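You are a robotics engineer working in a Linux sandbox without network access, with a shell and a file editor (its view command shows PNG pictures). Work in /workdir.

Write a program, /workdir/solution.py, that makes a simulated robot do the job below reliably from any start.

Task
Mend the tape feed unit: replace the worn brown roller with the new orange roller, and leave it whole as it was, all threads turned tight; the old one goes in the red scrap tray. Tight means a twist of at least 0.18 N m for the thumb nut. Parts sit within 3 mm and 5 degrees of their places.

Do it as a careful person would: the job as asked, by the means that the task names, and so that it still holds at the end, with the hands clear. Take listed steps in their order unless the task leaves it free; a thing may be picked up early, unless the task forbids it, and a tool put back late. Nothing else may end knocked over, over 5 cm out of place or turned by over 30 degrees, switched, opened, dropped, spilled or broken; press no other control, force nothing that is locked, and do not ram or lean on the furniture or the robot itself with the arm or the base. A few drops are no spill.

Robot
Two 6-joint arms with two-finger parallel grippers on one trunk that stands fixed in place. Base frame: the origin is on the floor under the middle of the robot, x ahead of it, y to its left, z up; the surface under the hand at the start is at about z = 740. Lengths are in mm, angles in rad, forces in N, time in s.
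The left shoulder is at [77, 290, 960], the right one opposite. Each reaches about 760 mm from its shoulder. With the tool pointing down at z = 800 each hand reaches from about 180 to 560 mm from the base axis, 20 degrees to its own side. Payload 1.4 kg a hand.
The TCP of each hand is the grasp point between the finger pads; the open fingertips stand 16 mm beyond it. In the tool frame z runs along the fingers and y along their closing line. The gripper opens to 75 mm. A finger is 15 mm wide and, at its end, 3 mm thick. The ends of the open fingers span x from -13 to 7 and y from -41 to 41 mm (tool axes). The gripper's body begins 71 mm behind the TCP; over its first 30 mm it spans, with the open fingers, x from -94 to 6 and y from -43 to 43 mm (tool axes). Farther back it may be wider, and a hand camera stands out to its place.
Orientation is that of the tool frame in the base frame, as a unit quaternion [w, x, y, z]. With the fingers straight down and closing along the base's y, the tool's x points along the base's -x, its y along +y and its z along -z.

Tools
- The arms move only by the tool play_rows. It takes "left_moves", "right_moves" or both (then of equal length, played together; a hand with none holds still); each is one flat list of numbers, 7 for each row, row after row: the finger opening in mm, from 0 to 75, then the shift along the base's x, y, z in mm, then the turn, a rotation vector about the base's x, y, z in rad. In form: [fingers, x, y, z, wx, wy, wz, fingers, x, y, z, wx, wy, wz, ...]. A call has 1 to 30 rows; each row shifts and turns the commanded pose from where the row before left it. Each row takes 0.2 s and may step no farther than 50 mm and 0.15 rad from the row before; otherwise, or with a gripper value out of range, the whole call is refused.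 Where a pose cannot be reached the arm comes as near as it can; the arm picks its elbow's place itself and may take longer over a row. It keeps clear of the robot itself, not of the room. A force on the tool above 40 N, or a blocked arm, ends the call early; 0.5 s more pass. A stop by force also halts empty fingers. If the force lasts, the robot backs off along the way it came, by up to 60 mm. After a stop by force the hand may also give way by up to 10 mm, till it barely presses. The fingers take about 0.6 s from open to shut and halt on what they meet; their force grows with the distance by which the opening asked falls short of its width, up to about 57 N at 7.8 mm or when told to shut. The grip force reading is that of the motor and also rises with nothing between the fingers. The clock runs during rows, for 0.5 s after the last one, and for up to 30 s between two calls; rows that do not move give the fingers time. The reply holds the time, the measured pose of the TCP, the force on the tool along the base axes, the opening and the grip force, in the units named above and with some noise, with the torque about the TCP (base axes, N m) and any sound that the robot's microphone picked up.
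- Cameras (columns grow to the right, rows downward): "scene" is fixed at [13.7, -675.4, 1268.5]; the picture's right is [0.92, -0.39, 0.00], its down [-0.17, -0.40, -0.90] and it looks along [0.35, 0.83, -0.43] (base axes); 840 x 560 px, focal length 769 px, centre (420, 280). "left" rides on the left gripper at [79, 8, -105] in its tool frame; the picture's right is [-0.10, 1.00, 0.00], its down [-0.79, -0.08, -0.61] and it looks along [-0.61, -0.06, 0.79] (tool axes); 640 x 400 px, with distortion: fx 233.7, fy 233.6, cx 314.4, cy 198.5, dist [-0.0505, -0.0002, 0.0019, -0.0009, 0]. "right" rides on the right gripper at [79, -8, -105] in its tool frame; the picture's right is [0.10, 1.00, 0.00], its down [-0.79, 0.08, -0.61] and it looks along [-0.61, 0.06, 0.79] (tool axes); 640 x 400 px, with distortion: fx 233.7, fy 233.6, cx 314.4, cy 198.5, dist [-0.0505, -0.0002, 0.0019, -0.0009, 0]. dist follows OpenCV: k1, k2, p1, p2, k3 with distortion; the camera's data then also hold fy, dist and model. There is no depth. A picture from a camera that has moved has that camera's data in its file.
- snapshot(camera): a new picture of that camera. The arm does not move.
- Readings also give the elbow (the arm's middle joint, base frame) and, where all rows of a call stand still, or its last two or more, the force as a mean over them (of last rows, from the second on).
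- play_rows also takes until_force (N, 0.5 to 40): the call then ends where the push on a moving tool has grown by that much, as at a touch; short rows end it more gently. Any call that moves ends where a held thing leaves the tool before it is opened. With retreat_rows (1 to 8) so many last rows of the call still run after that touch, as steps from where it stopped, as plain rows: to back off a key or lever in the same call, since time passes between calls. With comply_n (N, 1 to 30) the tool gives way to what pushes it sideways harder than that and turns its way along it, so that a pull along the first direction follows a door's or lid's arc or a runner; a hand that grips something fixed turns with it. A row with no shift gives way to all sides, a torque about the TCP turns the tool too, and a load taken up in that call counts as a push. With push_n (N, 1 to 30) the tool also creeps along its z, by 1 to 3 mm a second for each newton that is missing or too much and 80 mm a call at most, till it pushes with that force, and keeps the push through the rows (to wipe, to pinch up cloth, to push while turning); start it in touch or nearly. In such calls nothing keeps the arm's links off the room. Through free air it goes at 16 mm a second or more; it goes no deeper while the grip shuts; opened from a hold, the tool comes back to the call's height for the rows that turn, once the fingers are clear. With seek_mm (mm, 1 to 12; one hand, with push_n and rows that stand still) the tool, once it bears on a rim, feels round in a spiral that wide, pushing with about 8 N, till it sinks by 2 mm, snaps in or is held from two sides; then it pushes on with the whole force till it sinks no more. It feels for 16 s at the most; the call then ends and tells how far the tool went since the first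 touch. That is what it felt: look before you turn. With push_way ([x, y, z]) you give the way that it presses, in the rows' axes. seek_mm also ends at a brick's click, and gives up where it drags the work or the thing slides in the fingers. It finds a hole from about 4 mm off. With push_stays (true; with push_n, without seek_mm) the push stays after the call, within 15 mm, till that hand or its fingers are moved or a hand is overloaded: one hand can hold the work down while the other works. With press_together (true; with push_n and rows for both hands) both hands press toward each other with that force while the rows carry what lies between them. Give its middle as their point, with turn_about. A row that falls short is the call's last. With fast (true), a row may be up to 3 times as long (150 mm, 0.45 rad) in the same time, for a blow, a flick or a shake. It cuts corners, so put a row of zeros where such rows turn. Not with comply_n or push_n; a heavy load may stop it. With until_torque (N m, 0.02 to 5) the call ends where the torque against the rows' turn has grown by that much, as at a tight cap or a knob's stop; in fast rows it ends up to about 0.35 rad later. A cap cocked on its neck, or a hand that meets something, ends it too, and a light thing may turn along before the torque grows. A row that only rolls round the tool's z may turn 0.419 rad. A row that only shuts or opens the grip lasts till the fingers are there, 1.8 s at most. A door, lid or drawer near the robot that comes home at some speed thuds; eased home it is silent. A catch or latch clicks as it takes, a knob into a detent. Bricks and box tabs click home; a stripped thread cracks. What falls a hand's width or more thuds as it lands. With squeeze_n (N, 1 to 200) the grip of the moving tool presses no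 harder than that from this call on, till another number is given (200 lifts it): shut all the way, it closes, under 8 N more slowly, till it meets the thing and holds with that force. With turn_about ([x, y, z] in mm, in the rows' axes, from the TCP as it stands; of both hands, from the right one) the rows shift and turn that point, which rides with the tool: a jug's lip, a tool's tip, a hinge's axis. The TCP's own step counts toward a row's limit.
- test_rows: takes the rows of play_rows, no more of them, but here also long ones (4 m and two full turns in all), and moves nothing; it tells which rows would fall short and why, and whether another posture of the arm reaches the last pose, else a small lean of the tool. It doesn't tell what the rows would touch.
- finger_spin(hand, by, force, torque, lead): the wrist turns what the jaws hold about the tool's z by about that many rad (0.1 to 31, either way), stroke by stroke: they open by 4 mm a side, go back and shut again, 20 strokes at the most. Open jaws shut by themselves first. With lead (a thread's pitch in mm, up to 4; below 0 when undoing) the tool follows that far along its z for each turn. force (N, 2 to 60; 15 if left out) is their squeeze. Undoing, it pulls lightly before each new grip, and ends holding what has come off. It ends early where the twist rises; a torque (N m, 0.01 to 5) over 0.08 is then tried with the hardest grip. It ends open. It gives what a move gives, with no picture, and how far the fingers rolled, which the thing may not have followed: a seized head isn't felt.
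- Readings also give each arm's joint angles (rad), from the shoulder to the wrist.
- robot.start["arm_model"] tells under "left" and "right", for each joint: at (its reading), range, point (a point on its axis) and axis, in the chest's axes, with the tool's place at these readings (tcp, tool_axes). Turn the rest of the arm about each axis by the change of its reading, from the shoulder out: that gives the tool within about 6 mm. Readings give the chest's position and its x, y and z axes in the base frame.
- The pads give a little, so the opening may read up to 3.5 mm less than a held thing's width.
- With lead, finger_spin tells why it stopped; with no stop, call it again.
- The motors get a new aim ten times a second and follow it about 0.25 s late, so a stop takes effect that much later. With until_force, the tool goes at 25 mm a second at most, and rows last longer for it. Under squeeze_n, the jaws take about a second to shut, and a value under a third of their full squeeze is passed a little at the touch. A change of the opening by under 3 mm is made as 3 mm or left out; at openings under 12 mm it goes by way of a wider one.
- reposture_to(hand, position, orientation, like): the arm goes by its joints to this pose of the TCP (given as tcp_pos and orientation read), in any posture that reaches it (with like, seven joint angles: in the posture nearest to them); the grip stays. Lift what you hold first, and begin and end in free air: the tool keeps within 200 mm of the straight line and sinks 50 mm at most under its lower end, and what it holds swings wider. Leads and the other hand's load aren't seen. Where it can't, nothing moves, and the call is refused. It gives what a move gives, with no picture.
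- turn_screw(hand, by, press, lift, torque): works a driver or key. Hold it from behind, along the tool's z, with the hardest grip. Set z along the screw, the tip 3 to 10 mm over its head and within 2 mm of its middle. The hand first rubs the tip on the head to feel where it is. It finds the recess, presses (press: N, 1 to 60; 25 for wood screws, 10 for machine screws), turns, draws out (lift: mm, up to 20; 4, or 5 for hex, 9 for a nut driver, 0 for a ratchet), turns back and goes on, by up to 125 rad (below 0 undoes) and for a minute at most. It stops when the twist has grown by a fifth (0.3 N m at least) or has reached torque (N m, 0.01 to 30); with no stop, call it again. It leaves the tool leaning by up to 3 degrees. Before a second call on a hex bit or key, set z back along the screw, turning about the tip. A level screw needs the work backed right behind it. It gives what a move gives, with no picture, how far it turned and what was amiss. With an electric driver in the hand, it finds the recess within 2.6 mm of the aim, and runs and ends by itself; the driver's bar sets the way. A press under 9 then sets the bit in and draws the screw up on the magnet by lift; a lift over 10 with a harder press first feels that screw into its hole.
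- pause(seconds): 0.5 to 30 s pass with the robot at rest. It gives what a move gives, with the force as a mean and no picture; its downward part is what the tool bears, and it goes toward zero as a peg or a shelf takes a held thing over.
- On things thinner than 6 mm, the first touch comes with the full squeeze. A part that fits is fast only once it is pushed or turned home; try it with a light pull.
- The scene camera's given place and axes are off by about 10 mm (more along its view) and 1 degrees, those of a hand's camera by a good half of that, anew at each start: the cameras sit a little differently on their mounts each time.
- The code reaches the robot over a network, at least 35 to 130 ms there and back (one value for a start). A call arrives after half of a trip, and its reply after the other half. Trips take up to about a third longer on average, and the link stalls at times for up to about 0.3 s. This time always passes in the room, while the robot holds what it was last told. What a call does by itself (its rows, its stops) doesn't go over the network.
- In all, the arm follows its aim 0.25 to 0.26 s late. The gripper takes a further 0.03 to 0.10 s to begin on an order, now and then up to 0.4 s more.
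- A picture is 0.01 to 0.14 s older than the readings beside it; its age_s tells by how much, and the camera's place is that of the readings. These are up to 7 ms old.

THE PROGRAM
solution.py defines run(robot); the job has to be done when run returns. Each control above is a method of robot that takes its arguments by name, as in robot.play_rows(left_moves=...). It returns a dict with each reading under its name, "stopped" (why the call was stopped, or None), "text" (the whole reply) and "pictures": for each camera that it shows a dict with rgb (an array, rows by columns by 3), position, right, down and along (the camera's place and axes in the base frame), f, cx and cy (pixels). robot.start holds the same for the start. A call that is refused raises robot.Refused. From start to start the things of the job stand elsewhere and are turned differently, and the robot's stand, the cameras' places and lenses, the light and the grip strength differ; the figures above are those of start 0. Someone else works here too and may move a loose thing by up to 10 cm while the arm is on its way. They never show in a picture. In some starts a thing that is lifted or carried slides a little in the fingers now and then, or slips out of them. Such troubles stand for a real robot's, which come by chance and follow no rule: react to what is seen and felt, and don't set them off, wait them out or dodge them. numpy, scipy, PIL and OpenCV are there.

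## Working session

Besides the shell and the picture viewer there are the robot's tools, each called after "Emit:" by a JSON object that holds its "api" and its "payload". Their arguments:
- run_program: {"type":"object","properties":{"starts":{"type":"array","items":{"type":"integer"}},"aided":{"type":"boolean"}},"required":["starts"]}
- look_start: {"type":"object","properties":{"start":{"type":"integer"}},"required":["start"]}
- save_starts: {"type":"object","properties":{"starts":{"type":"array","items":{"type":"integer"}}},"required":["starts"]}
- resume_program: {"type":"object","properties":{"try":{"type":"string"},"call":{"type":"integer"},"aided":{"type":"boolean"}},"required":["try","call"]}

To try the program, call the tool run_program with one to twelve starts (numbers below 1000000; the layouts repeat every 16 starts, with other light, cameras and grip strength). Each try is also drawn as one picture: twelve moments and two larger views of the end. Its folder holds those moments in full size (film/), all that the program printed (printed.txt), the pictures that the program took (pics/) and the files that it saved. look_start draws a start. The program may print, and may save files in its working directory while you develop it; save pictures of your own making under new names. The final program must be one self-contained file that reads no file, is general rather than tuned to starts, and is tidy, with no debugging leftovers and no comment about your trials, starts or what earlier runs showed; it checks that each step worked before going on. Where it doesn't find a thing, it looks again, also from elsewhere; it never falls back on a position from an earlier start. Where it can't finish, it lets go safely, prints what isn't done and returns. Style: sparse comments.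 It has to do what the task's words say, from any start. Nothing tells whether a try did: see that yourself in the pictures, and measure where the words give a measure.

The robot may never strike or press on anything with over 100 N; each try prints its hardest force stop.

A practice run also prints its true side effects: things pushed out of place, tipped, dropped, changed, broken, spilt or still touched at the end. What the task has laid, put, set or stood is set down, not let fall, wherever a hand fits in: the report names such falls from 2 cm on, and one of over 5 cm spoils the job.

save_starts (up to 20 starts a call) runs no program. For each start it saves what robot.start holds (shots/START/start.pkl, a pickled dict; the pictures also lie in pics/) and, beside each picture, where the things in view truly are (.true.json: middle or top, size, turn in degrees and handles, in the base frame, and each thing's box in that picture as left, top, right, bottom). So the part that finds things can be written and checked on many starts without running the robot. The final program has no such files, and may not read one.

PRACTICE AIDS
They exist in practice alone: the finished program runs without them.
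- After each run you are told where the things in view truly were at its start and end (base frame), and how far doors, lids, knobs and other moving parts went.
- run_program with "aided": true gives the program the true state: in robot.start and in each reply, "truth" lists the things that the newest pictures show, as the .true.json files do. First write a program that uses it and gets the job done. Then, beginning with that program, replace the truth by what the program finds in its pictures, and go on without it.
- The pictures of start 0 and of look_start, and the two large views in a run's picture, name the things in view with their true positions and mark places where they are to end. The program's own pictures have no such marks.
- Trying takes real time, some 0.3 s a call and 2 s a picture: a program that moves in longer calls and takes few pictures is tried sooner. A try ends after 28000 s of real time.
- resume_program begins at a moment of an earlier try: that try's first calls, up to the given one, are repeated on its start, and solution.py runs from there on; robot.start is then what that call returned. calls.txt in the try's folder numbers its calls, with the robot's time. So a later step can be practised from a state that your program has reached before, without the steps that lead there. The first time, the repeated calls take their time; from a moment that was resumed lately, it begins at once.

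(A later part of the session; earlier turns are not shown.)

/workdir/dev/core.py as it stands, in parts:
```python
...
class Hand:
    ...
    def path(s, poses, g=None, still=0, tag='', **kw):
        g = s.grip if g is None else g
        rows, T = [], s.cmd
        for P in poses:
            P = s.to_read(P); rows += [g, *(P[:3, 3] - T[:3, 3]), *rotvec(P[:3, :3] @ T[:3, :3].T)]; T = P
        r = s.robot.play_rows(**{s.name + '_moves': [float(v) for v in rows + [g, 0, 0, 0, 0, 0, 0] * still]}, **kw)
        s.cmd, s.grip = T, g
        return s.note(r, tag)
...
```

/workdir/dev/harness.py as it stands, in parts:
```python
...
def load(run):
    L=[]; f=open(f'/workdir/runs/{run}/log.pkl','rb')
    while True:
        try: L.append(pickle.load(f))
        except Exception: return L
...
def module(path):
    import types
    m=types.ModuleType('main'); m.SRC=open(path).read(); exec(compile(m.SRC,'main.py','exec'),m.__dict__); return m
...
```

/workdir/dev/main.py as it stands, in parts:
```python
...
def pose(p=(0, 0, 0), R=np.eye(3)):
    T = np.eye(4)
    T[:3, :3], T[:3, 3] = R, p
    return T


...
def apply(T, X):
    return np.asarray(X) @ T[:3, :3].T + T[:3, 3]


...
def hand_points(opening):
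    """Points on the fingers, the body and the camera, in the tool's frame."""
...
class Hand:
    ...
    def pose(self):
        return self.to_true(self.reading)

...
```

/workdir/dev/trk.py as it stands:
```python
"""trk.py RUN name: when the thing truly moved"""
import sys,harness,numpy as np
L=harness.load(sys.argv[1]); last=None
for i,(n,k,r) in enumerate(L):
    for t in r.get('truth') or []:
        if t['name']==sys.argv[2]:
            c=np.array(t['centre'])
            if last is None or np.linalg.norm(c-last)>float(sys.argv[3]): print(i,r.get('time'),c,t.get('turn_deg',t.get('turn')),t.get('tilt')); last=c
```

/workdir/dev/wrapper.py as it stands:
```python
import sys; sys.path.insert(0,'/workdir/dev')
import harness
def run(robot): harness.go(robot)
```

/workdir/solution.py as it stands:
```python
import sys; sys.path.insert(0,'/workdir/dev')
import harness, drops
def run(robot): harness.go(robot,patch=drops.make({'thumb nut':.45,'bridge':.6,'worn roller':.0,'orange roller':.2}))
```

Emit:
{"api": "run_program", "payload": {"starts": [181,182,183,184,185,186,187,188,189,190,191,192], "aided": true}}

```text
start 181: the program ran to its end; ended at 710 s after 430 calls; force stops 0; side effects: none; picture: runs/046_start181/film.png
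truly, at the start (base frame, mm): blue pinch roller middle [367.0, -103.0, 794.0], turned -90.0 degrees; orange roller middle [273.0, -149.0, 751.0], turned 33.0 degrees; bearing bridge middle [367.0, -87.0, 814.0], turned -90.0 degrees; thumb nut middle [367.0, -25.0, 826.0], turned -90.0 degrees; thumb nut middle [367.0, -149.0, 826.0], turned -90.0 degrees; worn brown roller middle [367.0, -70.0, 791.0], turned -90.0 degrees; red scrap tray inside top [417.0, 213.0, 744.0], turned -87.0 degrees; red scrap tray middle [417.0, 213.0, 757.0], turned -87.0 degrees; leaflet middle [684.0, -154.0, 873.0], turned -78.0 degrees
truly, at the end (base frame, mm): blue pinch roller middle [367.0, -103.0, 794.0], turned -90.0 degrees; orange roller middle [367.0, -70.0, 791.0], turned 32.0 degrees; bearing bridge middle [367.0, -87.0, 814.0], turned -90.0 degrees; thumb nut middle [367.0, -25.0, 826.0], turned 172.0 degrees; thumb nut middle [367.0, -149.0, 826.0], turned -124.0 degrees; worn brown roller middle [414.0, 217.0, 755.0], turned -89.0 degrees; red scrap tray inside top [415.0, 213.0, 744.0], turned -87.0 degrees; red scrap tray middle [415.0, 213.0, 757.0], turned -87.0 degrees
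Trying FORCED DROP of thumb nut at [ -4. -76.  74.] #40
Trying again: the thumb nut slipped out of the fingers.
Trying FORCED DROP of bridge at [-77.  89.  79.] #105
Trying again: the bridge slipped out of the fingers.
Trying again: the bridge slipped out of the fingers.
Trying again: the bridge slipped out of the fingers.
Trying FORCED DROP of bridge at [-94.  30.  78.] #202
Trying again: the bridge slipped out of the fingers.
Trying again: the bridge has slid in the fingers.
Trying FORCED DROP of thumb nut at [  19. -174.   92.] #281
Trying again: the thumb nut slipped out of the fingers.

start 182: the program ran to its end; ended at 472 s after 313 calls; force stops 0; side effects: none; picture: runs/046_start182/film.png
truly, at the start (base frame, mm): blue pinch roller middle [417.0, -53.0, 794.0], turned -90.0 degrees; orange roller middle [352.0, -196.0, 751.0], turned -86.0 degrees; bearing bridge middle [417.0, -37.0, 814.0], turned -90.0 degrees; thumb nut middle [417.0, 25.0, 826.0], turned -90.0 degrees; thumb nut middle [417.0, -99.0, 826.0], turned -90.0 degrees; worn brown roller middle [417.0, -20.0, 791.0], turned -90.0 degrees; red scrap tray inside top [467.0, 263.0, 744.0], turned -87.0 degrees; red scrap tray middle [467.0, 263.0, 757.0], turned -87.0 degrees
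truly, at the end (base frame, mm): blue pinch roller middle [417.0, -53.0, 794.0], turned -90.0 degrees; orange roller middle [417.0, -20.0, 791.0], turned 5.0 degrees; bearing bridge middle [417.0, -37.0, 814.0], turned -90.0 degrees; thumb nut middle [391.0, 114.0, 748.0], turned -70.0 degrees; worn brown roller middle [471.0, 264.0, 755.0], turned -91.0 degrees; red scrap tray inside top [467.0, 263.0, 744.0], turned -87.0 degrees; red scrap tray middle [467.0, 263.0, 757.0], turned -87.0 degrees
Trying FORCED DROP of thumb nut at [-29. 149. -36.] #97
Trying FORCED DROP of bridge at [-105.   -0.  -10.] #113
Trying again: the bridge slipped out of the fingers.
Trying FORCED DROP of bridge at [-1. -0. 67.] #195
Trying again: the bridge slipped out of the fingers.
Trying FORCED DROP of thumb nut at [  7. -68.  71.] #268
Trying again: the thumb nut slipped out of the fingers.
Stopped, because the thumb nut is nowhere to be seen. Not done: screw the first thumb nut tight; screw the second thumb nut tight.

start 183: the program ran to its end; ended at 569 s after 347 calls; force stops 0; side effects: none; picture: runs/046_start183/film.png
truly, at the start (base frame, mm): blue pinch roller middle [417.0, -3.0, 794.0], turned -90.0 degrees; orange roller middle [370.0, -294.0, 751.0], turned 101.0 degrees; bearing bridge middle [417.0, 13.0, 814.0], turned -90.0 degrees; thumb nut middle [417.0, 75.0, 826.0], turned -90.0 degrees; thumb nut middle [417.0, -49.0, 826.0], turned -90.0 degrees; worn brown roller middle [417.0, 30.0, 791.0], turned -90.0 degrees; red scrap tray inside top [467.0, 313.0, 744.0], turned -87.0 degrees; red scrap tray middle [467.0, 313.0, 757.0], turned -87.0 degrees; leaflet middle [687.0, -106.0, 873.0], turned -69.0 degrees
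truly, at the end (base frame, mm): blue pinch roller middle [417.0, -3.0, 794.0], turned -90.0 degrees; orange roller middle [417.0, 30.0, 791.0], turned -169.0 degrees; bearing bridge middle [417.0, 13.0, 814.0], turned -90.0 degrees; thumb nut middle [417.0, 75.0, 826.0], turned -80.0 degrees; thumb nut middle [417.0, -49.0, 826.0], turned -19.0 degrees; worn brown roller middle [479.0, 314.0, 755.0], turned -92.0 degrees; red scrap tray inside top [472.0, 313.0, 744.0], turned -87.0 degrees; red scrap tray middle [472.0, 313.0, 757.0], turned -87.0 degrees
Trying FORCED DROP of thumb nut at [ -4. -69.  73.] #39
Trying again: the thumb nut slipped out of the fingers.
Trying FORCED DROP of bridge at [-107.    1.  -39.] #106
Trying FORCED DROP of thumb nut at [ -29. -114.   72.] #212
Trying again: the thumb nut slipped out of the fingers.

start 184: the program ran to its end; ended at 785 s after 509 calls; force stops 0; side effects: none; picture: runs/046_start184/film.png
truly, at the start (base frame, mm): blue pinch roller middle [417.0, -103.0, 794.0], turned -90.0 degrees; orange roller middle [366.0, -224.0, 751.0], turned 106.0 degrees; bearing bridge middle [417.0, -87.0, 814.0], turned -90.0 degrees; thumb nut middle [417.0, -25.0, 826.0], turned -90.0 degrees; thumb nut middle [417.0, -149.0, 826.0], turned -90.0 degrees; worn brown roller middle [417.0, -70.0, 791.0], turned -90.0 degrees; red scrap tray inside top [467.0, 213.0, 744.0], turned -87.0 degrees; red scrap tray middle [467.0, 213.0, 757.0], turned -87.0 degrees; leaflet middle [657.0, -206.0, 873.0], turned -82.0 degrees
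truly, at the end (base frame, mm): blue pinch roller middle [417.0, -103.0, 794.0], turned -89.0 degrees; orange roller middle [417.0, -70.0, 791.0], turned -89.0 degrees; bearing bridge middle [417.0, -87.0, 814.0], turned -90.0 degrees; thumb nut middle [417.0, -25.0, 826.0], turned 49.0 degrees; thumb nut middle [417.0, -149.0, 826.0], turned -39.0 degrees; worn brown roller middle [467.0, 214.0, 755.0], turned -90.0 degrees; red scrap tray inside top [467.0, 213.0, 744.0], turned -87.0 degrees; red scrap tray middle [467.0, 213.0, 757.0], turned -87.0 degrees; leaflet middle [665.0, -206.0, 873.0], turned -82.0 degrees
Trying FORCED DROP of thumb nut at [-27. 141.  74.] #84
Trying again: the thumb nut slipped out of the fingers.
Trying FORCED DROP of thumb nut at [  19. -200.   70.] #206
Trying again: the thumb nut slipped out of the fingers.
Trying FORCED DROP of thumb nut at [  21. -197.   80.] #234
Trying again: the thumb nut slipped out of the fingers.
Trying FORCED DROP of thumb nut at [  57. -190.   27.] #247
Trying again: the thumb nut slipped out of the fingers.
Trying FORCED DROP of thumb nut at [  54. -173.   89.] #261
Trying again: the thumb nut slipped out of the fingers.

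start 185: the program ran to its end; ended at 629 s after 361 calls; force stops 0; side effects: none; picture: runs/046_start185/film.png
truly, at the start (base frame, mm): blue pinch roller middle [367.0, -53.0, 794.0], turned -90.0 degrees; orange roller middle [274.0, -220.0, 751.0], turned 95.0 degrees; bearing bridge middle [367.0, -37.0, 814.0], turned -90.0 degrees; thumb nut middle [367.0, 25.0, 826.0], turned -90.0 degrees; thumb nut middle [367.0, -99.0, 826.0], turned -90.0 degrees; worn brown roller middle [367.0, -20.0, 791.0], turned -90.0 degrees; red scrap tray inside top [417.0, 263.0, 744.0], turned -87.0 degrees; red scrap tray middle [417.0, 263.0, 757.0], turned -87.0 degrees; leaflet middle [642.0, -138.0, 873.0], turned -83.0 degrees
truly, at the end (base frame, mm): blue pinch roller middle [367.0, -53.0, 794.0], turned -90.0 degrees; orange roller middle [367.0, -20.0, 791.0], turned 111.0 degrees; bearing bridge middle [367.0, -37.0, 814.0], turned -90.0 degrees; thumb nut middle [367.0, 25.0, 826.0], turned -38.0 degrees; thumb nut middle [367.0, -99.0, 826.0], turned 163.0 degrees; worn brown roller middle [416.0, 265.0, 755.0], turned -90.0 degrees; red scrap tray inside top [417.0, 263.0, 744.0], turned -87.0 degrees; red scrap tray middle [417.0, 263.0, 757.0], turned -87.0 degrees; leaflet middle [642.0, -138.0, 873.0], turned -83.0 degrees
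Trying FORCED DROP of thumb nut at [-32. 148.  74.] #92
Trying again: the thumb nut slipped out of the fingers.
Trying FORCED DROP of bridge at [-107.   -2.   17.] #186
Trying again: the bridge slipped out of the fingers.
Trying FORCED DROP of thumb nut at [ 2. 62. 75.] #291
Trying again: the thumb nut slipped out of the fingers.

start 186: the program ran to its end; ended at 638 s after 382 calls; force stops 1, the hardest at 40 N; side effects: none; picture: runs/046_start186/film.png
truly, at the start (base frame, mm): blue pinch roller middle [417.0, -53.0, 794.0], turned -90.0 degrees; orange roller middle [362.0, -219.0, 751.0], turned -71.0 degrees; bearing bridge middle [417.0, -37.0, 814.0], turned -90.0 degrees; thumb nut middle [417.0, 25.0, 826.0], turned -90.0 degrees; thumb nut middle [417.0, -99.0, 826.0], turned -90.0 degrees; worn brown roller middle [417.0, -20.0, 791.0], turned -90.0 degrees; red scrap tray inside top [467.0, 263.0, 744.0], turned -87.0 degrees; red scrap tray middle [467.0, 263.0, 757.0], turned -87.0 degrees; leaflet middle [616.0, -80.0, 873.0], turned -93.0 degrees
truly, at the end (base frame, mm): blue pinch roller middle [417.0, -53.0, 794.0], turned -90.0 degrees; orange roller middle [417.0, -20.0, 791.0], turned 18.0 degrees; bearing bridge middle [417.0, -37.0, 814.0], turned -90.0 degrees; thumb nut middle [417.0, 25.0, 826.0], turned -81.0 degrees; thumb nut middle [417.0, -99.0, 826.0], turned -155.0 degrees; worn brown roller middle [467.0, 268.0, 755.0], turned -90.0 degrees; red scrap tray inside top [467.0, 263.0, 744.0], turned -87.0 degrees; red scrap tray middle [467.0, 263.0, 757.0], turned -87.0 degrees
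Trying FORCED DROP of thumb nut at [-138. -120.   72.] #40
Trying again: the thumb nut slipped out of the fingers.
Trying FORCED DROP of bridge at [-89.   0.  76.] #101
Trying again: the bridge slipped out of the fingers.
Trying again: the thumb nut does not show from close by.
Trying again: the left hand met something.

start 187: the program ran to its end; ended at 703 s after 446 calls; force stops 0; side effects: none; picture: runs/046_start187/film.png
truly, at the start (base frame, mm): blue pinch roller middle [367.0, -53.0, 794.0], turned -90.0 degrees; orange roller middle [290.0, -173.0, 751.0], turned 109.0 degrees; bearing bridge middle [367.0, -37.0, 814.0], turned -90.0 degrees; thumb nut middle [367.0, 25.0, 826.0], turned -90.0 degrees; thumb nut middle [367.0, -99.0, 826.0], turned -90.0 degrees; worn brown roller middle [367.0, -20.0, 791.0], turned -90.0 degrees; red scrap tray inside top [417.0, 263.0, 744.0], turned -87.0 degrees; leaflet middle [542.0, -140.0, 873.0], turned -96.0 degrees; red scrap tray middle [417.0, 263.0, 757.0], turned -87.0 degrees
truly, at the end (base frame, mm): blue pinch roller middle [367.0, -53.0, 794.0], turned -90.0 degrees; orange roller middle [367.0, -20.0, 791.0], turned 92.0 degrees; bearing bridge middle [367.0, -37.0, 814.0], turned -90.0 degrees; thumb nut middle [367.0, 25.0, 826.0], turned -88.0 degrees; thumb nut middle [367.0, -99.0, 826.0], turned -24.0 degrees; worn brown roller middle [416.0, 259.0, 755.0], turned -91.0 degrees; red scrap tray inside top [417.0, 263.0, 744.0], turned -87.0 degrees; red scrap tray middle [417.0, 263.0, 757.0], turned -87.0 degrees; leaflet middle [542.0, -140.0, 873.0], turned -96.0 degrees
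Trying FORCED DROP of thumb nut at [  -0. -149.   73.] #39
Trying again: the thumb nut slipped out of the fingers.
Trying FORCED DROP of bridge at [-106.   15.   61.] #100
Trying again: the bridge slipped out of the fingers.
Trying again: the bridge does not show from close by.
Trying again: the right hand fell short.
Trying FORCED DROP of bridge at [-106.   31.   77.] #208
Trying again: the bridge slipped out of the fingers.
Trying again: the thumb nut does not show from close by.
Trying FORCED DROP of thumb nut at [ -46. -172.   88.] #257
Trying again: the thumb nut slipped out of the fingers.
Trying FORCED DROP of thumb nut at [ -92. -217.  -24.] #289

start 188: the program ran to its end; ended at 675 s after 431 calls; force stops 0; side effects: none; picture: runs/046_start188/film.png
truly, at the start (base frame, mm): blue pinch roller middle [467.0, -153.0, 794.0], turned -90.0 degrees; orange roller middle [453.0, -289.0, 751.0], turned 117.0 degrees; bearing bridge middle [467.0, -137.0, 814.0], turned -90.0 degrees; thumb nut middle [467.0, -75.0, 826.0], turned -90.0 degrees; thumb nut middle [467.0, -199.0, 826.0], turned -90.0 degrees; worn brown roller middle [467.0, -120.0, 791.0], turned -90.0 degrees; red scrap tray inside top [517.0, 163.0, 744.0], turned -87.0 degrees; leaflet middle [641.0, -170.0, 873.0], turned -84.0 degrees; red scrap tray middle [517.0, 163.0, 757.0], turned -87.0 degrees
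truly, at the end (base frame, mm): blue pinch roller middle [467.0, -153.0, 794.0], turned -90.0 degrees; orange roller middle [467.0, -120.0, 791.0], turned -152.0 degrees; bearing bridge middle [467.0, -137.0, 814.0], turned -90.0 degrees; thumb nut middle [467.0, -75.0, 826.0], turned -79.0 degrees; thumb nut middle [467.0, -199.0, 826.0], turned -127.0 degrees; worn brown roller middle [517.0, 163.0, 755.0], turned -90.0 degrees; red scrap tray inside top [517.0, 163.0, 744.0], turned -87.0 degrees; red scrap tray middle [517.0, 163.0, 757.0], turned -87.0 degrees; leaflet middle [641.0, -170.0, 873.0], turned -84.0 degrees
Trying FORCED DROP of bridge at [-29.  -0.  78.] #214
Trying again: the bridge slipped out of the fingers.
Trying FORCED DROP of bridge at [-105.   -1.   41.] #230
Trying again: the bridge slipped out of the fingers.
Trying FORCED DROP of thumb nut at [ -53. -122.   72.] #271
Trying again: the thumb nut slipped out of the fingers.
Trying FORCED DROP of thumb nut at [ -55. -145.   32.] #284
Trying again: the thumb nut slipped out of the fingers.
Trying FORCED DROP of thumb nut at [-31. 149.  10.] #362
Trying again: the thumb nut slipped out of the fingers.

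start 189: the program ran to its end; ended at 574 s after 369 calls; force stops 0; side effects: none; picture: runs/046_start189/film.png
truly, at the start (base frame, mm): blue pinch roller middle [467.0, -103.0, 794.0], turned -90.0 degrees; orange roller middle [427.0, -425.0, 751.0], turned -115.0 degrees; bearing bridge middle [467.0, -87.0, 814.0], turned -90.0 degrees; thumb nut middle [467.0, -25.0, 826.0], turned -90.0 degrees; thumb nut middle [467.0, -149.0, 826.0], turned -90.0 degrees; worn brown roller middle [467.0, -70.0, 791.0], turned -90.0 degrees; red scrap tray inside top [517.0, 213.0, 744.0], turned -87.0 degrees; red scrap tray middle [517.0, 213.0, 757.0], turned -87.0 degrees
truly, at the end (base frame, mm): blue pinch roller middle [467.0, -103.0, 794.0], turned -90.0 degrees; orange roller middle [467.0, -70.0, 791.0], turned -26.0 degrees; bearing bridge middle [467.0, -87.0, 814.0], turned -90.0 degrees; thumb nut middle [467.0, -25.0, 826.0], turned -58.0 degrees; thumb nut middle [467.0, -149.0, 826.0], turned 72.0 degrees; worn brown roller middle [514.0, 209.0, 755.0], turned -90.0 degrees; red scrap tray inside top [517.0, 213.0, 744.0], turned -87.0 degrees; red scrap tray middle [517.0, 213.0, 757.0], turned -87.0 degrees
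Trying FORCED DROP of thumb nut at [ -32. -150.  -29.] #43
Trying again: the thumb nut slipped out of the fingers.
Trying FORCED DROP of bridge at [-116.   75.   56.] #208
Trying again: the bridge slipped out of the fingers.

start 190: the program ran to its end; ended at 619 s after 384 calls; force stops 0; side effects: none; picture: runs/046_start190/film.png
truly, at the start (base frame, mm): blue pinch roller middle [467.0, -3.0, 794.0], turned -90.0 degrees; orange roller middle [331.0, -33.0, 751.0], turned 159.0 degrees; bearing bridge middle [467.0, 13.0, 814.0], turned -90.0 degrees; thumb nut middle [467.0, 75.0, 826.0], turned -90.0 degrees; thumb nut middle [467.0, -49.0, 826.0], turned -90.0 degrees; worn brown roller middle [467.0, 30.0, 791.0], turned -90.0 degrees; red scrap tray inside top [517.0, 313.0, 744.0], turned -87.0 degrees; red scrap tray middle [517.0, 313.0, 757.0], turned -87.0 degrees
truly, at the end (base frame, mm): blue pinch roller middle [467.0, -3.0, 794.0], turned -90.0 degrees; orange roller middle [467.0, 30.0, 791.0], turned 151.0 degrees; bearing bridge middle [467.0, 13.0, 814.0], turned -90.0 degrees; thumb nut middle [467.0, 75.0, 826.0], turned -90.0 degrees; thumb nut middle [467.0, -49.0, 826.0], turned -80.0 degrees; worn brown roller middle [521.0, 316.0, 755.0], turned -75.0 degrees; red scrap tray inside top [517.0, 313.0, 744.0], turned -87.0 degrees; red scrap tray middle [517.0, 313.0, 757.0], turned -87.0 degrees
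Trying FORCED DROP of orange roller at [-76. -21.  74.] #152
Trying again: the orange roller slipped out of the fingers.
Trying FORCED DROP of orange roller at [-73. -19.  71.] #166
Trying again: the orange roller slipped out of the fingers.
Trying FORCED DROP of orange roller at [-129.  -18.   72.] #181
Trying again: the orange roller slipped out of the fingers.

start 191: the program ran to its end; ended at 691 s after 438 calls; force stops 0; side effects: none; picture: runs/046_start191/film.png
truly, at the start (base frame, mm): blue pinch roller middle [367.0, 47.0, 794.0], turned -90.0 degrees; orange roller middle [215.0, 18.0, 751.0], turned -36.0 degrees; bearing bridge middle [367.0, 63.0, 814.0], turned -90.0 degrees; thumb nut middle [367.0, 125.0, 826.0], turned -90.0 degrees; thumb nut middle [367.0, 1.0, 826.0], turned -90.0 degrees; worn brown roller middle [367.0, 80.0, 791.0], turned -90.0 degrees; red scrap tray inside top [417.0, 363.0, 744.0], turned -87.0 degrees; red scrap tray middle [417.0, 363.0, 757.0], turned -87.0 degrees; leaflet middle [656.0, 37.0, 873.0], turned -79.0 degrees
truly, at the end (base frame, mm): blue pinch roller middle [367.0, 47.0, 794.0], turned -90.0 degrees; orange roller middle [367.0, 80.0, 791.0], turned 125.0 degrees; bearing bridge middle [367.0, 63.0, 814.0], turned -90.0 degrees; thumb nut middle [367.0, 125.0, 826.0], turned 69.0 degrees; thumb nut middle [367.0, 1.0, 826.0], turned -82.0 degrees; worn brown roller middle [413.0, 374.0, 755.0], turned -76.0 degrees; red scrap tray inside top [417.0, 363.0, 744.0], turned -87.0 degrees; red scrap tray middle [417.0, 363.0, 757.0], turned -87.0 degrees
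Trying FORCED DROP of bridge at [-104.   89.   26.] #110
Trying again: the bridge slipped out of the fingers.
Trying again: the left hand fell short.
Trying FORCED DROP of orange roller at [-32.   3.  75.] #152
Trying again: the orange roller slipped out of the fingers.
Trying again: the bridge does not show from close by.
Trying FORCED DROP of bridge at [-105.  120.  -40.] #220
Trying FORCED DROP of bridge at [-75. 115.  72.] #237
Trying again: the bridge slipped out of the fingers.
Trying FORCED DROP of bridge at [-81.  62.  77.] #251
Trying again: the bridge slipped out of the fingers.

start 192: the program ran to its end; ended at 635 s after 404 calls; force stops 0; side effects: none; picture: runs/046_start192/film.png
truly, at the start (base frame, mm): blue pinch roller middle [367.0, -53.0, 794.0], turned -90.0 degrees; orange roller middle [273.0, 4.0, 751.0], turned 21.0 degrees; bearing bridge middle [367.0, -37.0, 814.0], turned -90.0 degrees; thumb nut middle [367.0, 25.0, 826.0], turned -90.0 degrees; thumb nut middle [367.0, -99.0, 826.0], turned -90.0 degrees; worn brown roller middle [367.0, -20.0, 791.0], turned -90.0 degrees; red scrap tray inside top [417.0, 263.0, 744.0], turned -87.0 degrees; red scrap tray middle [417.0, 263.0, 757.0], turned -87.0 degrees; leaflet middle [566.0, -109.0, 873.0], turned -94.0 degrees
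truly, at the end (base frame, mm): blue pinch roller middle [367.0, -53.0, 794.0], turned -90.0 degrees; orange roller middle [367.0, -20.0, 791.0], turned 19.0 degrees; bearing bridge middle [367.0, -37.0, 814.0], turned -90.0 degrees; thumb nut middle [367.0, 25.0, 826.0], turned -38.0 degrees; thumb nut middle [367.0, -99.0, 826.0], turned 139.0 degrees; worn brown roller middle [416.0, 264.0, 755.0], turned -91.0 degrees; red scrap tray inside top [417.0, 263.0, 744.0], turned -87.0 degrees; red scrap tray middle [417.0, 263.0, 757.0], turned -87.0 degrees; leaflet middle [566.0, -109.0, 873.0], turned -94.0 degrees
Trying again: the thumb nut slipped out of the fingers.
Trying FORCED DROP of bridge at [-106. -105.   78.] #105
Trying again: the bridge slipped out of the fingers.
Trying FORCED DROP of orange roller at [ 0. 19. 39.] #151
Trying FORCED DROP of bridge at [-30.  -1.  76.] #198
Trying again: the bridge slipped out of the fingers.
Trying FORCED DROP of bridge at [-0.  1. 30.] #254
Trying FORCED DROP of thumb nut at [ -26. -153.   72.] #271
Trying again: the thumb nut slipped out of the fingers.
```

```bash
cd /workdir; cp dev/wrapper.py solution.py; python - <<'E'
import sys; sys.path.insert(0,'/workdir/dev')
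import harness
L=harness.load('046_start182')
for i in range(267,len(L)):
    n,k,r=L[i]; t=[t['centre'] for t in r.get('truth') or [] if t['name']=='thumb nut']
    if i<275 or len(t)>1: print(i,n,r.get('time'),t,[r[k] for k in r if 'heard' in k])
E
n=$(grep -n "FORCED" runs/046_start182/details.txt | tail -1 | cut -d: -f1); sed -n "$((n)),\$p" runs/046_start182/details.txt | grep -v "lift None" | cut -c1-170 | head -40;  n=$(grep -n "met something" runs/046_start186/details.txt | head -1 | cut -d: -f1); sed -n "$((n-16)),$((n+8))p" runs/046_start186/details.txt | cut -c1-240; python dev/trk.py 046_start184 leaflet 1.5
```

```text
267 play_rows 379.0 [[391.0, 114.0, 748.0], [521.0, -239.0, 860.0]] []
268 play_rows 383.2 [[391.0, 114.0, 748.0], [428.0, -106.0, 865.0]] []
269 play_rows 384.2 [[391.0, 114.0, 748.0], [244.0, -240.0, 755.0]] []
270 play_rows 385.9 [[391.0, 114.0, 748.0], [-33.0, -158.0, 56.0]] ['thud']
271 play_rows 387.1 [[391.0, 114.0, 748.0], [-33.0, -158.0, 56.0]] []
272 play_rows 387.9 [[391.0, 114.0, 748.0], [-33.0, -158.0, 56.0]] []
273 snapshot None [[391.0, 114.0, 748.0], [-33.0, -158.0, 56.0]] []
274 play_rows 393.3 [[391.0, 114.0, 748.0], [-33.0, -158.0, 56.0]] []
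275 snapshot None [[391.0, 114.0, 748.0], [-33.0, -158.0, 56.0]] []
276 play_rows 397.6 [[391.0, 114.0, 748.0], [-33.0, -158.0, 56.0]] []
277 snapshot None [[391.0, 114.0, 748.0], [-33.0, -158.0, 56.0]] []
278 play_rows 402.0 [[391.0, 114.0, 748.0], [-33.0, -158.0, 56.0]] []
279 snapshot None [[391.0, 114.0, 748.0], [-33.0, -158.0, 56.0]] []
280 play_rows 405.3 [[391.0, 114.0, 748.0], [-33.0, -158.0, 56.0]] []
281 snapshot None [[391.0, 114.0, 748.0], [-33.0, -158.0, 56.0]] []
282 play_rows 410.1 [[391.0, 114.0, 748.0], [-33.0, -158.0, 56.0]] []
283 snapshot None [[391.0, 114.0, 748.0], [-33.0, -158.0, 56.0]] []
284 play_rows 414.4 [[391.0, 114.0, 748.0], [-33.0, -158.0, 56.0]] []
285 snapshot None [[391.0, 114.0, 748.0], [-33.0, -158.0, 56.0]] []
286 play_rows 419.4 [[391.0, 114.0, 748.0], [-33.0, -158.0, 56.0]] []
287 snapshot None [[391.0, 114.0, 748.0], [-33.0, -158.0, 56.0]] []
288 play_rows 422.2 [[391.0, 114.0, 748.0], [-33.0, -158.0, 56.0]] []
289 snapshot None [[391.0, 114.0, 748.0], [-33.0, -158.0, 56.0]] []
290 play_rows 425.5 [[391.0, 114.0, 748.0], [-33.0, -158.0, 56.0]] []
291 snapshot None [[391.0, 114.0, 748.0], [-33.0, -158.0, 56.0]] []
292 play_rows 429.6 [[391.0, 114.0, 748.0], [-33.0, -158.0, 56.0]] []
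293 snapshot None [[391.0, 114.0, 748.0], [-33.0, -158.0, 56.0]] []
294 play_rows 434.2 [[391.0, 114.0, 748.0], [-33.0, -158.0, 56.0]] []
295 snapshot None [[391.0, 114.0, 748.0], [-33.0, -158.0, 56.0]] []
296 play_rows 439.4 [[391.0, 114.0, 748.0], [-33.0, -158.0, 56.0]] []
297 play_rows 442.4 [[391.0, 114.0, 748.0], [-33.0, -158.0, 56.0]] []
298 snapshot None [[391.0, 114.0, 748.0], [-33.0, -158.0, 56.0]] []
299 play_rows 445.0 [[391.0, 114.0, 748.0], [-33.0, -158.0, 56.0]] []
300 snapshot None [[391.0, 114.0, 748.0], [-33.0, -158.0, 56.0]] []
301 play_rows 447.7 [[391.0, 114.0, 748.0], [-33.0, -158.0, 56.0]] []
302 snapshot None [[391.0, 114.0, 748.0], [-33.0, -158.0, 56.0]] []
303 play_rows 449.9 [[391.0, 114.0, 748.0], [-33.0, -158.0, 56.0]] []
304 snapshot None [[391.0, 114.0, 748.0], [-33.0, -158.0, 56.0]] []
305 play_rows 455.3 [[391.0, 114.0, 748.0], [-33.0, -158.0, 56.0]] []
306 snapshot None [[391.0, 114.0, 748.0], [-33.0, -158.0, 56.0]] []
307 play_rows 459.8 [[391.0, 114.0, 748.0], [-33.0, -158.0, 56.0]] []
308 snapshot None [[391.0, 114.0, 748.0], [-33.0, -158.0, 56.0]] []
309 play_rows 463.9 [[391.0, 114.0, 748.0], [-33.0, -158.0, 56.0]] []
310 snapshot None [[391.0, 114.0, 748.0], [-33.0, -158.0, 56.0]] []
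311 play_rows 468.1 [[391.0, 114.0, 748.0], [-33.0, -158.0, 56.0]] []
312 snapshot None [[391.0, 114.0, 748.0], [-33.0, -158.0, 56.0]] []
313 play_rows 472.0 [[391.0, 114.0, 748.0], [-33.0, -158.0, 56.0]] []
Trying FORCED DROP of thumb nut at [  7. -68.  71.] #268
#269 384.2 r move<travel pad [415.2 -95.7 863.6] yaw 133 F [0.1 0.1 0.5] tq -0.02 g 31.6  
#270 385.9 r move<travel pad [414.6 -96.2 863.3] yaw 133 F [0.  0.1 0.1] tq -0.03 g 0.0   heard: thud
Trying again: the thumb nut slipped out of the fingers.
#271 387.1 r release<recover pad [414.6 -96.2 863.3] yaw 133 F [-0.3  0.2 -0.7] tq -0.02 g 40.0  
#272 387.9 r move<recover pad [415.9 -95.3 864.1] yaw 133 F [-4.  -3.7 -1. ] tq 0.0 g 40.0  
#273 look find<recover unit 0.89(0.82)/0.95 sighted True shift [1.2 0.7 1.3] [0.1 3.1 0.6]
     spot thumb nut False [33] nut 0.50(0.49)/1.00 nut 0.51(0.48)/1.00 nut 0.49(0.46)/1.00  
#274 393.3 r move<travel pad [416.8 -94.7 919.8] yaw 1 F [-4.5 -2.6 -1.2] tq 0.02 g 40.0  
#275 look find<recover unit 0.95(0.90)/1.00 sighted True shift [-4.  -1.3 -3.8] [0.1 3.2 1.3]
     spot thumb nut False [32] nut 0.48(0.46)/1.00 nut 0.47(0.45)/1.00 nut 0.45(0.41)/1.00  
#276 397.6 r move<travel pad [444.8 -95.3 919.2] yaw 97 F [6.4 3.1 0.7] tq -0.02 g 40.0  
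#277 look find<recover unit 0.94(0.87)/0.99 sighted True shift [-0.5  1.8  0.4] [-0.1  3.3  1.2]
     spot thumb nut False [33] nut 1.00(0.99)/0.14 nut 0.92(0.89)/0.27 nut 0.91(0.89)/0.29  
#278 402.0 r move<travel pad [354.3  36.3 920.9] yaw 1 F [-0.9 -0.7  0.5] tq 0.08 g 40.0  
#279 look find<recover unit 0.44(0.30)/1.00 unit 0.95(0.91)/1.00 sighted True shift [ 1.5  0.9 -3.8] [-1.9  3.9  1. ]
     spot thumb nut False [32] nut 0.68(0.62)/1.00 nut 0.64(0.56)/1.00 nut 0.64(0.55)/1.00  
#280 405.3 r move<travel pad [ 352.3 -228.1  920.3] yaw -0 F [5.3 1.7 1.3] tq -0.12 g 40.0  
#281 look find<recover  sighted False shift [ 1.5  0.9 -3.8] [-1.9  3.9  1. ]
     spot thumb nut False [53] nut 0.47(0.41)/1.00 nut 0.42(0.41)/1.00 nut 0.42(0.40)/1.00  
#282 410.1 r move<travel pad [476.9 -96.7 920.3] yaw 97 F [-8.8 -3.8 -3.5] tq -0.07 g 40.0  
#283 look find<recover unit 0.37(0.27)/1.00 unit 0.93(0.88)/1.00 sighted True shift [1.1 1.4 1. ] [-0.1  3.3  1.1]
     spot thumb nut False [7] nut 0.00(0.00)/0.00 nut 0.00(0.00)/0.00 nut 0.00(0.00)/0.00  
#284 414.4 r move<travel pad [ 311.3 -130.3  968.8] yaw 1 F [2.8 2.9 0.9] tq 0.04 g 40.0  
#285 look find<recover unit 0.91(0.87)/0.97 sighted True shift [-2.9  2.4 -2.4] [0.4 3.4 1.1]
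     spot thumb nut False [110] nut 0.75(0.68)/1.00 nut 0.71(0.65)/1.00 nut 0.72(0.62)/1.00  
#286 419.4 r move<travel pad [ 299.9 -380.1  970.2] yaw -1 F [-3.4  1.2 -0.9] tq -0.04 g 40.0  
#287 look find<recover  sighted False shift [-2.9  2.4 -2.4] [0.4 3.4 1.1]
     spot thumb nut False [28] nut 0.41(0.39)/1.00 nut 0.40(0.38)/1.00 nut 0.43(0.38)/1.00  
#288 422.2 r move<travel pad [ 240.2 -199.8  969.4] yaw -0 F [3.  1.2 1.2] tq 0.03 g 40.0  
#289 look find<recover  sighted False shift [-2.9  2.4 -2.4] [0.4 3.4 1.1]
     spot thumb nut False [5] nut 0.00(0.00)/0.00 nut 0.00(0.00)/0.00 nut 0.00(0.00)/0.00  
#290 425.5 r move<travel pad [ 401.5 -149.8  969.4] yaw 68 F [-5.1 -0.4 -2.2] tq -0.02 g 40.0  
#291 look find<recover unit 0.90(0.84)/1.00 sighted True shift [-3.8  2.5  2.1] [0.  3.1 1.2]
     spot thumb nut False [56] nut 0.66(0.58)/0.66 nut 0.61(0.57)/0.81 nut 0.59(0.57)/0.78  
#292 429.6 r move<travel pad [ 419.7 -379.9  970.8] yaw 1 F [ 0.5 -0.1  0.5] tq 0.04 g 40.0  
#293 look find<recover  sighted False shift [-3.8  2.5  2.1] [0.  3.1 1.2]
     spot thumb nut False [54] nut 0.44(0.40)/1.00 nut 0.38(0.38)/1.00 nut 0.43(0.36)/1.00  
#294 434.2 r move<travel pad [330.5   0.  970.5] yaw 46 F [-4.2 -4.  -2.8] tq 0.02 g 40.0  
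#295 look find<recover unit 0.46(0.40)/0.88 unit 1.00(0.98)/0.99 sighted True shift [-2.6 -0.9 -3.9] [-1.3  3.   1.5]
Trying again: the thumb nut does not show from close by.
#205 321.7 l move<recover pad [ 236.8 -209.6  863.5] yaw -106 F [-0.1 -0.2 -2.6] tq -0.05 g 40.3  
#206 322.7 l move<travel pad [ 238.5 -211.9  866.8] yaw -105 F [-0.3  2.7  0.4] tq 0.0 g 40.3  
#207 look find<close_in<pick  sighted False shift [5.6 2.3 0. ] [ 0.9  1.1 -3.2]
     spot thumb nut True [26] nut 1.00(0.93)/1.00 nut 0.73(0.69)/1.00 nut 0.70(0.68)/1.00 [-174.6 -167.   -20.8] err [-12.6  -6.5   3.2] tilt 180/180
#208 324.7 l move<travel pad [ 243.8 -203.5  783.3] yaw -105 F [ 0.2 -1.5  2.3] tq 0.11 g 40.3  
#209 look close_in<pick<shift  sighted False shift [5.6 2.3 0. ] [ 0.9  1.1 -3.2]
     spot thumb nut True [26] nut 0.98(0.95)/1.00 nut 0.58(0.57)/1.00 nut 0.57(0.54)/1.00 [-171.6 -170.3  -21.4] err [-9.6 -9.8  2.6] tilt 180/180
#210 326.6 l move<close_in pad [ 247.7 -207.7  761.8] yaw -105 F [-1.1  1.4  2.8] tq 0.03 g 40.3  
#211 327.8 l move<close_in pad [ 245.2 -208.6  757. ] yaw -105 F [-2.5  6.6  6.1] tq -0.02 g 40.3  
#212 329.1 l shut<pick pad [ 244.9 -209.4  756.9] yaw -106 F [-0.5  1.9  4.3] tq -0.03 g 24.8  
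#213 330.9 l move<pick pad [ 244.  -209.5  860.6] yaw -106 F [ 0.   0.3 -2.9] tq 0.02 g 24.8  
#214 337.9 l move<travel pad [ 256.2 -212.6  865.7] yaw 8 F [-6.6  8.4 -1.3] tq 0.0 g 24.8  
#215 340.5 l move<travel pad [ 285.2 -217.2  863.3] yaw 45 F [-4.8  4.3 -0.9] tq -0.02 g 24.8  
#216 look park<shift<fetch nut 0.86(0.76)/0.58 sighted False shift [5.6 2.3 0. ] [ 0.9  1.1 -3.2] grasp [ -4.1  -0.2 -20.5] [  -4.5 -157.7    1.5] load [-128.1 -174.9   90.1] 141.5 err [-1.4  1.2  1.6] tilt 109/101
#217 343.0 l move<set_down pad [ 283.3 -220.9  784.2] yaw 45 F [-4.2  3.6  0.9] tq 0.01 g 24.8 stopped in row 8 (left hand): the force on the tool passed its limit at 40 N (the readings are from after the  
Trying again: the left hand met something.
#218 344.9 l move<recover pad [ 283.5 -219.9  861.5] yaw 45 F [-4.8  4.9 -0.6] tq 0.02 g 24.8  
#219 348.8 l move<travel pad [ 255.2 -185.3  862.4] yaw 45 F [ 6.4 -5.7 -0.8] tq -0.03 g 24.8  
#220 look park<recover nut 0.87(0.85)/0.59 sighted False shift [5.6 2.3 0. ] [ 0.9  1.1 -3.2] grasp [ -4.3  -0.2 -20.1] [  -4.9 -158.6    0.7] load [-158.  -143.    88.9] 145.5 err [-4.3  0.1  1.3] tilt 109/100
#221 351.0 l move<set_down pad [ 253.2 -188.1  763.9] yaw 45 F [ 2.4 -2.6  1. ] tq -0.06 g 24.8  
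#222 351.8 l sink<set_down pad [ 251.8 -188.2  761.6] yaw 45 F [ 0.2 -1.1  3.9] tq 0.04 g 24.8  
#223 352.6 l sink<set_down pad [ 250.9 -187.4  758.4] yaw 45 F [-1.2  1.1  2.7] tq -0.02 g 24.8  
#224 353.5 l sink<set_down pad [ 251.2 -187.1  754. ] yaw 45 F [-5.4  4.3  2.2] tq 0.06 g 24.8  
#225 354.3 l sink<set_down pad [ 251.4 -186.9  750.8] yaw 45 F [-5.7  6.1  3.6] tq -0.01 g 24.8  
0 0.0 [ 657. -206.  873.] None 0
277 394.8 [ 665. -206.  873.] None 0
```

View /workdir/runs/046_start182/film.png

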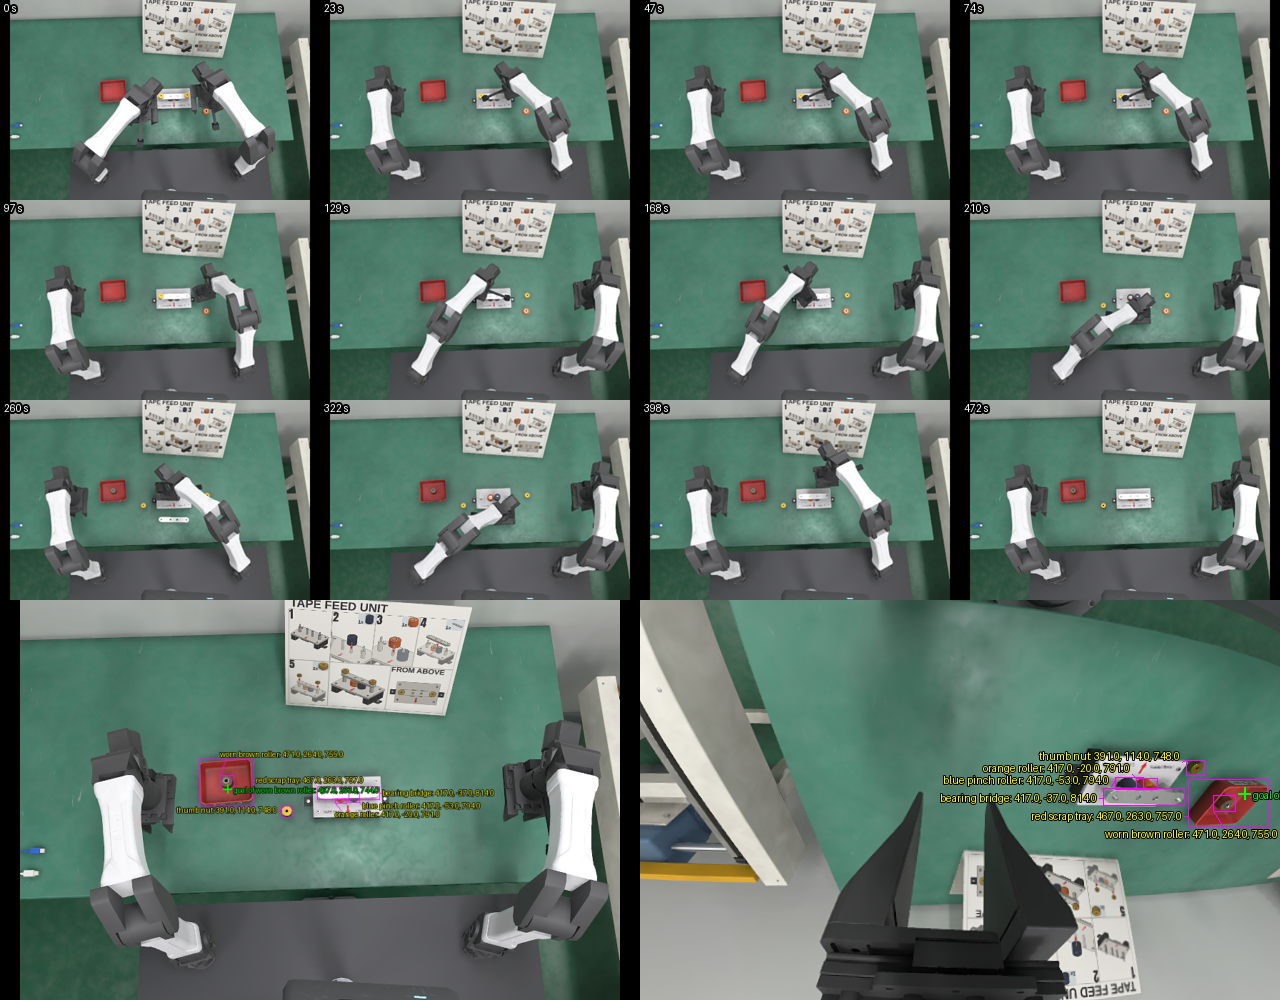

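```bash
cd /workdir; python - <<'E'
import sys; sys.path.insert(0,'/workdir/dev')
import harness, numpy as np
from scipy.spatial.transform import Rotation as Ro
m=harness.module('dev/main.py')
L=harness.load('046_start186')
print(L[217][2]['text'][:900])
for i in (215,217,221,225):
    r=L[i][2]; w,x,y,z=r['left_orientation']; T=m.pose(r['left_tcp_pos'],Ro.from_quat([x,y,z,w]).as_matrix())
    P=m.apply(T,m.hand_points(25)); print(i,T[:3,3],T[:3,2].round(2),'minx',P[P[:,0].argmin()],'maxx',P[P[:,0].argmax()],'elbow',r['left_elbow'],r['right_tcp_pos'],r['left_joint angles'])
print([(t['name'],t['centre']) for t in L[217][2]['truth']])
E
sed -n '/^#272 /,/^#279 /p' runs/046_start184/details.txt | cut -c1-220; ls runs/046_start186/film
```

```text
time: 343.0
left_tcp_pos: [288.6, -224.1, 792.8]
left_orientation: [-0.328, -0.376, 0.852, -0.16]
left_wrist_force: [-4.2, 3.6, 0.9]
left_wrist_torque: [-0.06, 0.03, 0.01]
left_grip_width: 24.8
left_gripper_force: 35.8
left_joint angles: [0.908, 1.278, 0.0, 0.852, 0.827, 0.843, 1.81]
left_elbow: [228.3, 85.0, 1036.0]
right_tcp_pos: [299.9, -373.2, 981.0]
right_orientation: [0.008, -0.006, 1.0, 0.02]
right_wrist_force: [0.1, -0.1, 0.0]
right_wrist_torque: [0.0, 0.0, -0.01]
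right_grip_width: 40.7
right_gripper_force: 0.0
right_joint angles: [-0.276, 0.075, 0.0, 1.742, 1.321, 1.527, -0.288]
right_elbow: [97.8, -311.0, 1222.9]
left joints allow a turn about the tool's z of: [0.524, -0.175]
chest position: [-0.1, 0.1, 960.0]
chest axes: [[1.0, 0.0, 0.0], [0.0, 1.0, 0.0], [0.0, 0.0, 1.0]]
stops so far: 1, the hardest at 40 N
stopped in row 8 (left hand): the force on the tool passed its limit 
215 [ 289.4 -221.   872.9] [-0.3 -0.4 -0.8] minx [ 241.  -224.2  998. ] maxx [ 424.2 -117.3  978.2] elbow [214.9, 91.0, 1068.9] [299.7, -373.2, 981.0] [0.932, 1.143, 0.0, 0.712, 1.114, 0.995, 1.803]
217 [ 288.6 -224.1  792.8] [-0.4 -0.5 -0.7] minx [ 254.8 -214.9  922.3] maxx [ 433.8 -111.1  871.5] elbow [228.3, 85.0, 1036.0] [299.9, -373.2, 981.0] [0.908, 1.278, 0.0, 0.852, 0.827, 0.843, 1.81]
221 [ 257.6 -191.9  773.3] [-0.4 -0.5 -0.8] minx [ 212.9 -193.6  899.8] maxx [395.3 -86.7 873.4] elbow [209.0, 95.1, 1084.0] [299.9, -373.2, 981.0] [0.942, 1.08, 0.0, 1.269, 0.613, 0.969, 1.826]
225 [ 255.9 -190.8  760.1] [-0.4 -0.5 -0.8] minx [ 212.9 -193.1  887.2] maxx [394.7 -85.8 858.7] elbow [211.0, 91.8, 1075.9] [299.9, -373.2, 981.0] [0.942, 1.114, 0.0, 1.264, 0.595, 0.958, 1.827]
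[('blue pinch roller', [417.0, -53.0, 794.0]), ('orange roller', [417.0, -20.0, 791.0]), ('bearing bridge', [417.0, -37.0, 814.0]), ('thumb nut', [387.0, 113.0, 748.0]), ('thumb nut', [286.0, -221.0, 787.0]), ('worn brown roller', [467.0, 268.0, 755.0]), ('leaflet', [616.0, -80.0, 873.0])]
#272 look find<close_in<pick  sighted False shift [ 3.6 -3.3  3.4] [ 2.2 -1.6 -1.4]
     spot thumb nut True [26] nut 0.88(0.84)/1.00 nut 0.80(0.78)/1.00 nut 0.80(0.77)/1.00 [ 143.4 -147.7  -42.2] err [ 4.5  2.6 -8.5] tilt 45/158
#273 391.6 r move<travel pad [ 564.6 -229.3  865.2] yaw -29 F [-10.6  -2.1  -2. ] tq 0.09 g 40.0  
#274 look find<close_in<pick  sighted False shift [ 3.6 -3.3  3.4] [ 2.2 -1.6 -1.4]
     spot thumb nut True [26] nut 0.90(0.78)/1.00 nut 0.76(0.74)/1.00 nut 0.77(0.69)/1.00 [ 139.9 -149.1  -51.1] err [  5.9  -1.6 -15.1] tilt 0/158
#275 393.0 r move<travel pad [ 564.9 -232.7  865. ] yaw -30 F [5.7 1.9 1.5] tq 0.0 g 40.0  
#276 look find<close_in<pick  sighted False shift [ 3.6 -3.3  3.4] [ 2.2 -1.6 -1.4]
     spot thumb nut True [26] nut 0.73(0.71)/1.00 nut 0.74(0.70)/1.00 nut 0.77(0.70)/1.00 [ 138.1 -150.4  -45.5] err [ 4.1 -2.9 -9.5] tilt 0/158
#277 394.8 r move<travel pad [ 565.  -234.2  778. ] yaw -30 F [-3.4 -0.2  4.3] tq 0.01 g 39.9  
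#278 look close_in<pick<fetch  sighted False shift [ 3.6 -3.3  3.4] [ 2.2 -1.6 -1.4]
     spot thumb nut True [26] nut 0.89(0.83)/1.00 nut 0.65(0.64)/1.00 nut 0.65(0.63)/1.00 [ 138.1 -151.   -28.9] err [ 4.1 -2.5 -4.9] tilt 180/180
#279 396.8 r move<travel pad [ 564.4 -234.5  859.8] yaw -30 F [ 1.   0.7 -1.6] tq 0.02 g 40.0  
00_0s.png
01_27s.png
02_62s.png
03_92s.png
04_119s.png
05_155s.png
06_208s.png
07_261s.png
08_327s.png
09_405s.png
10_533s.png
11_638s.png
```

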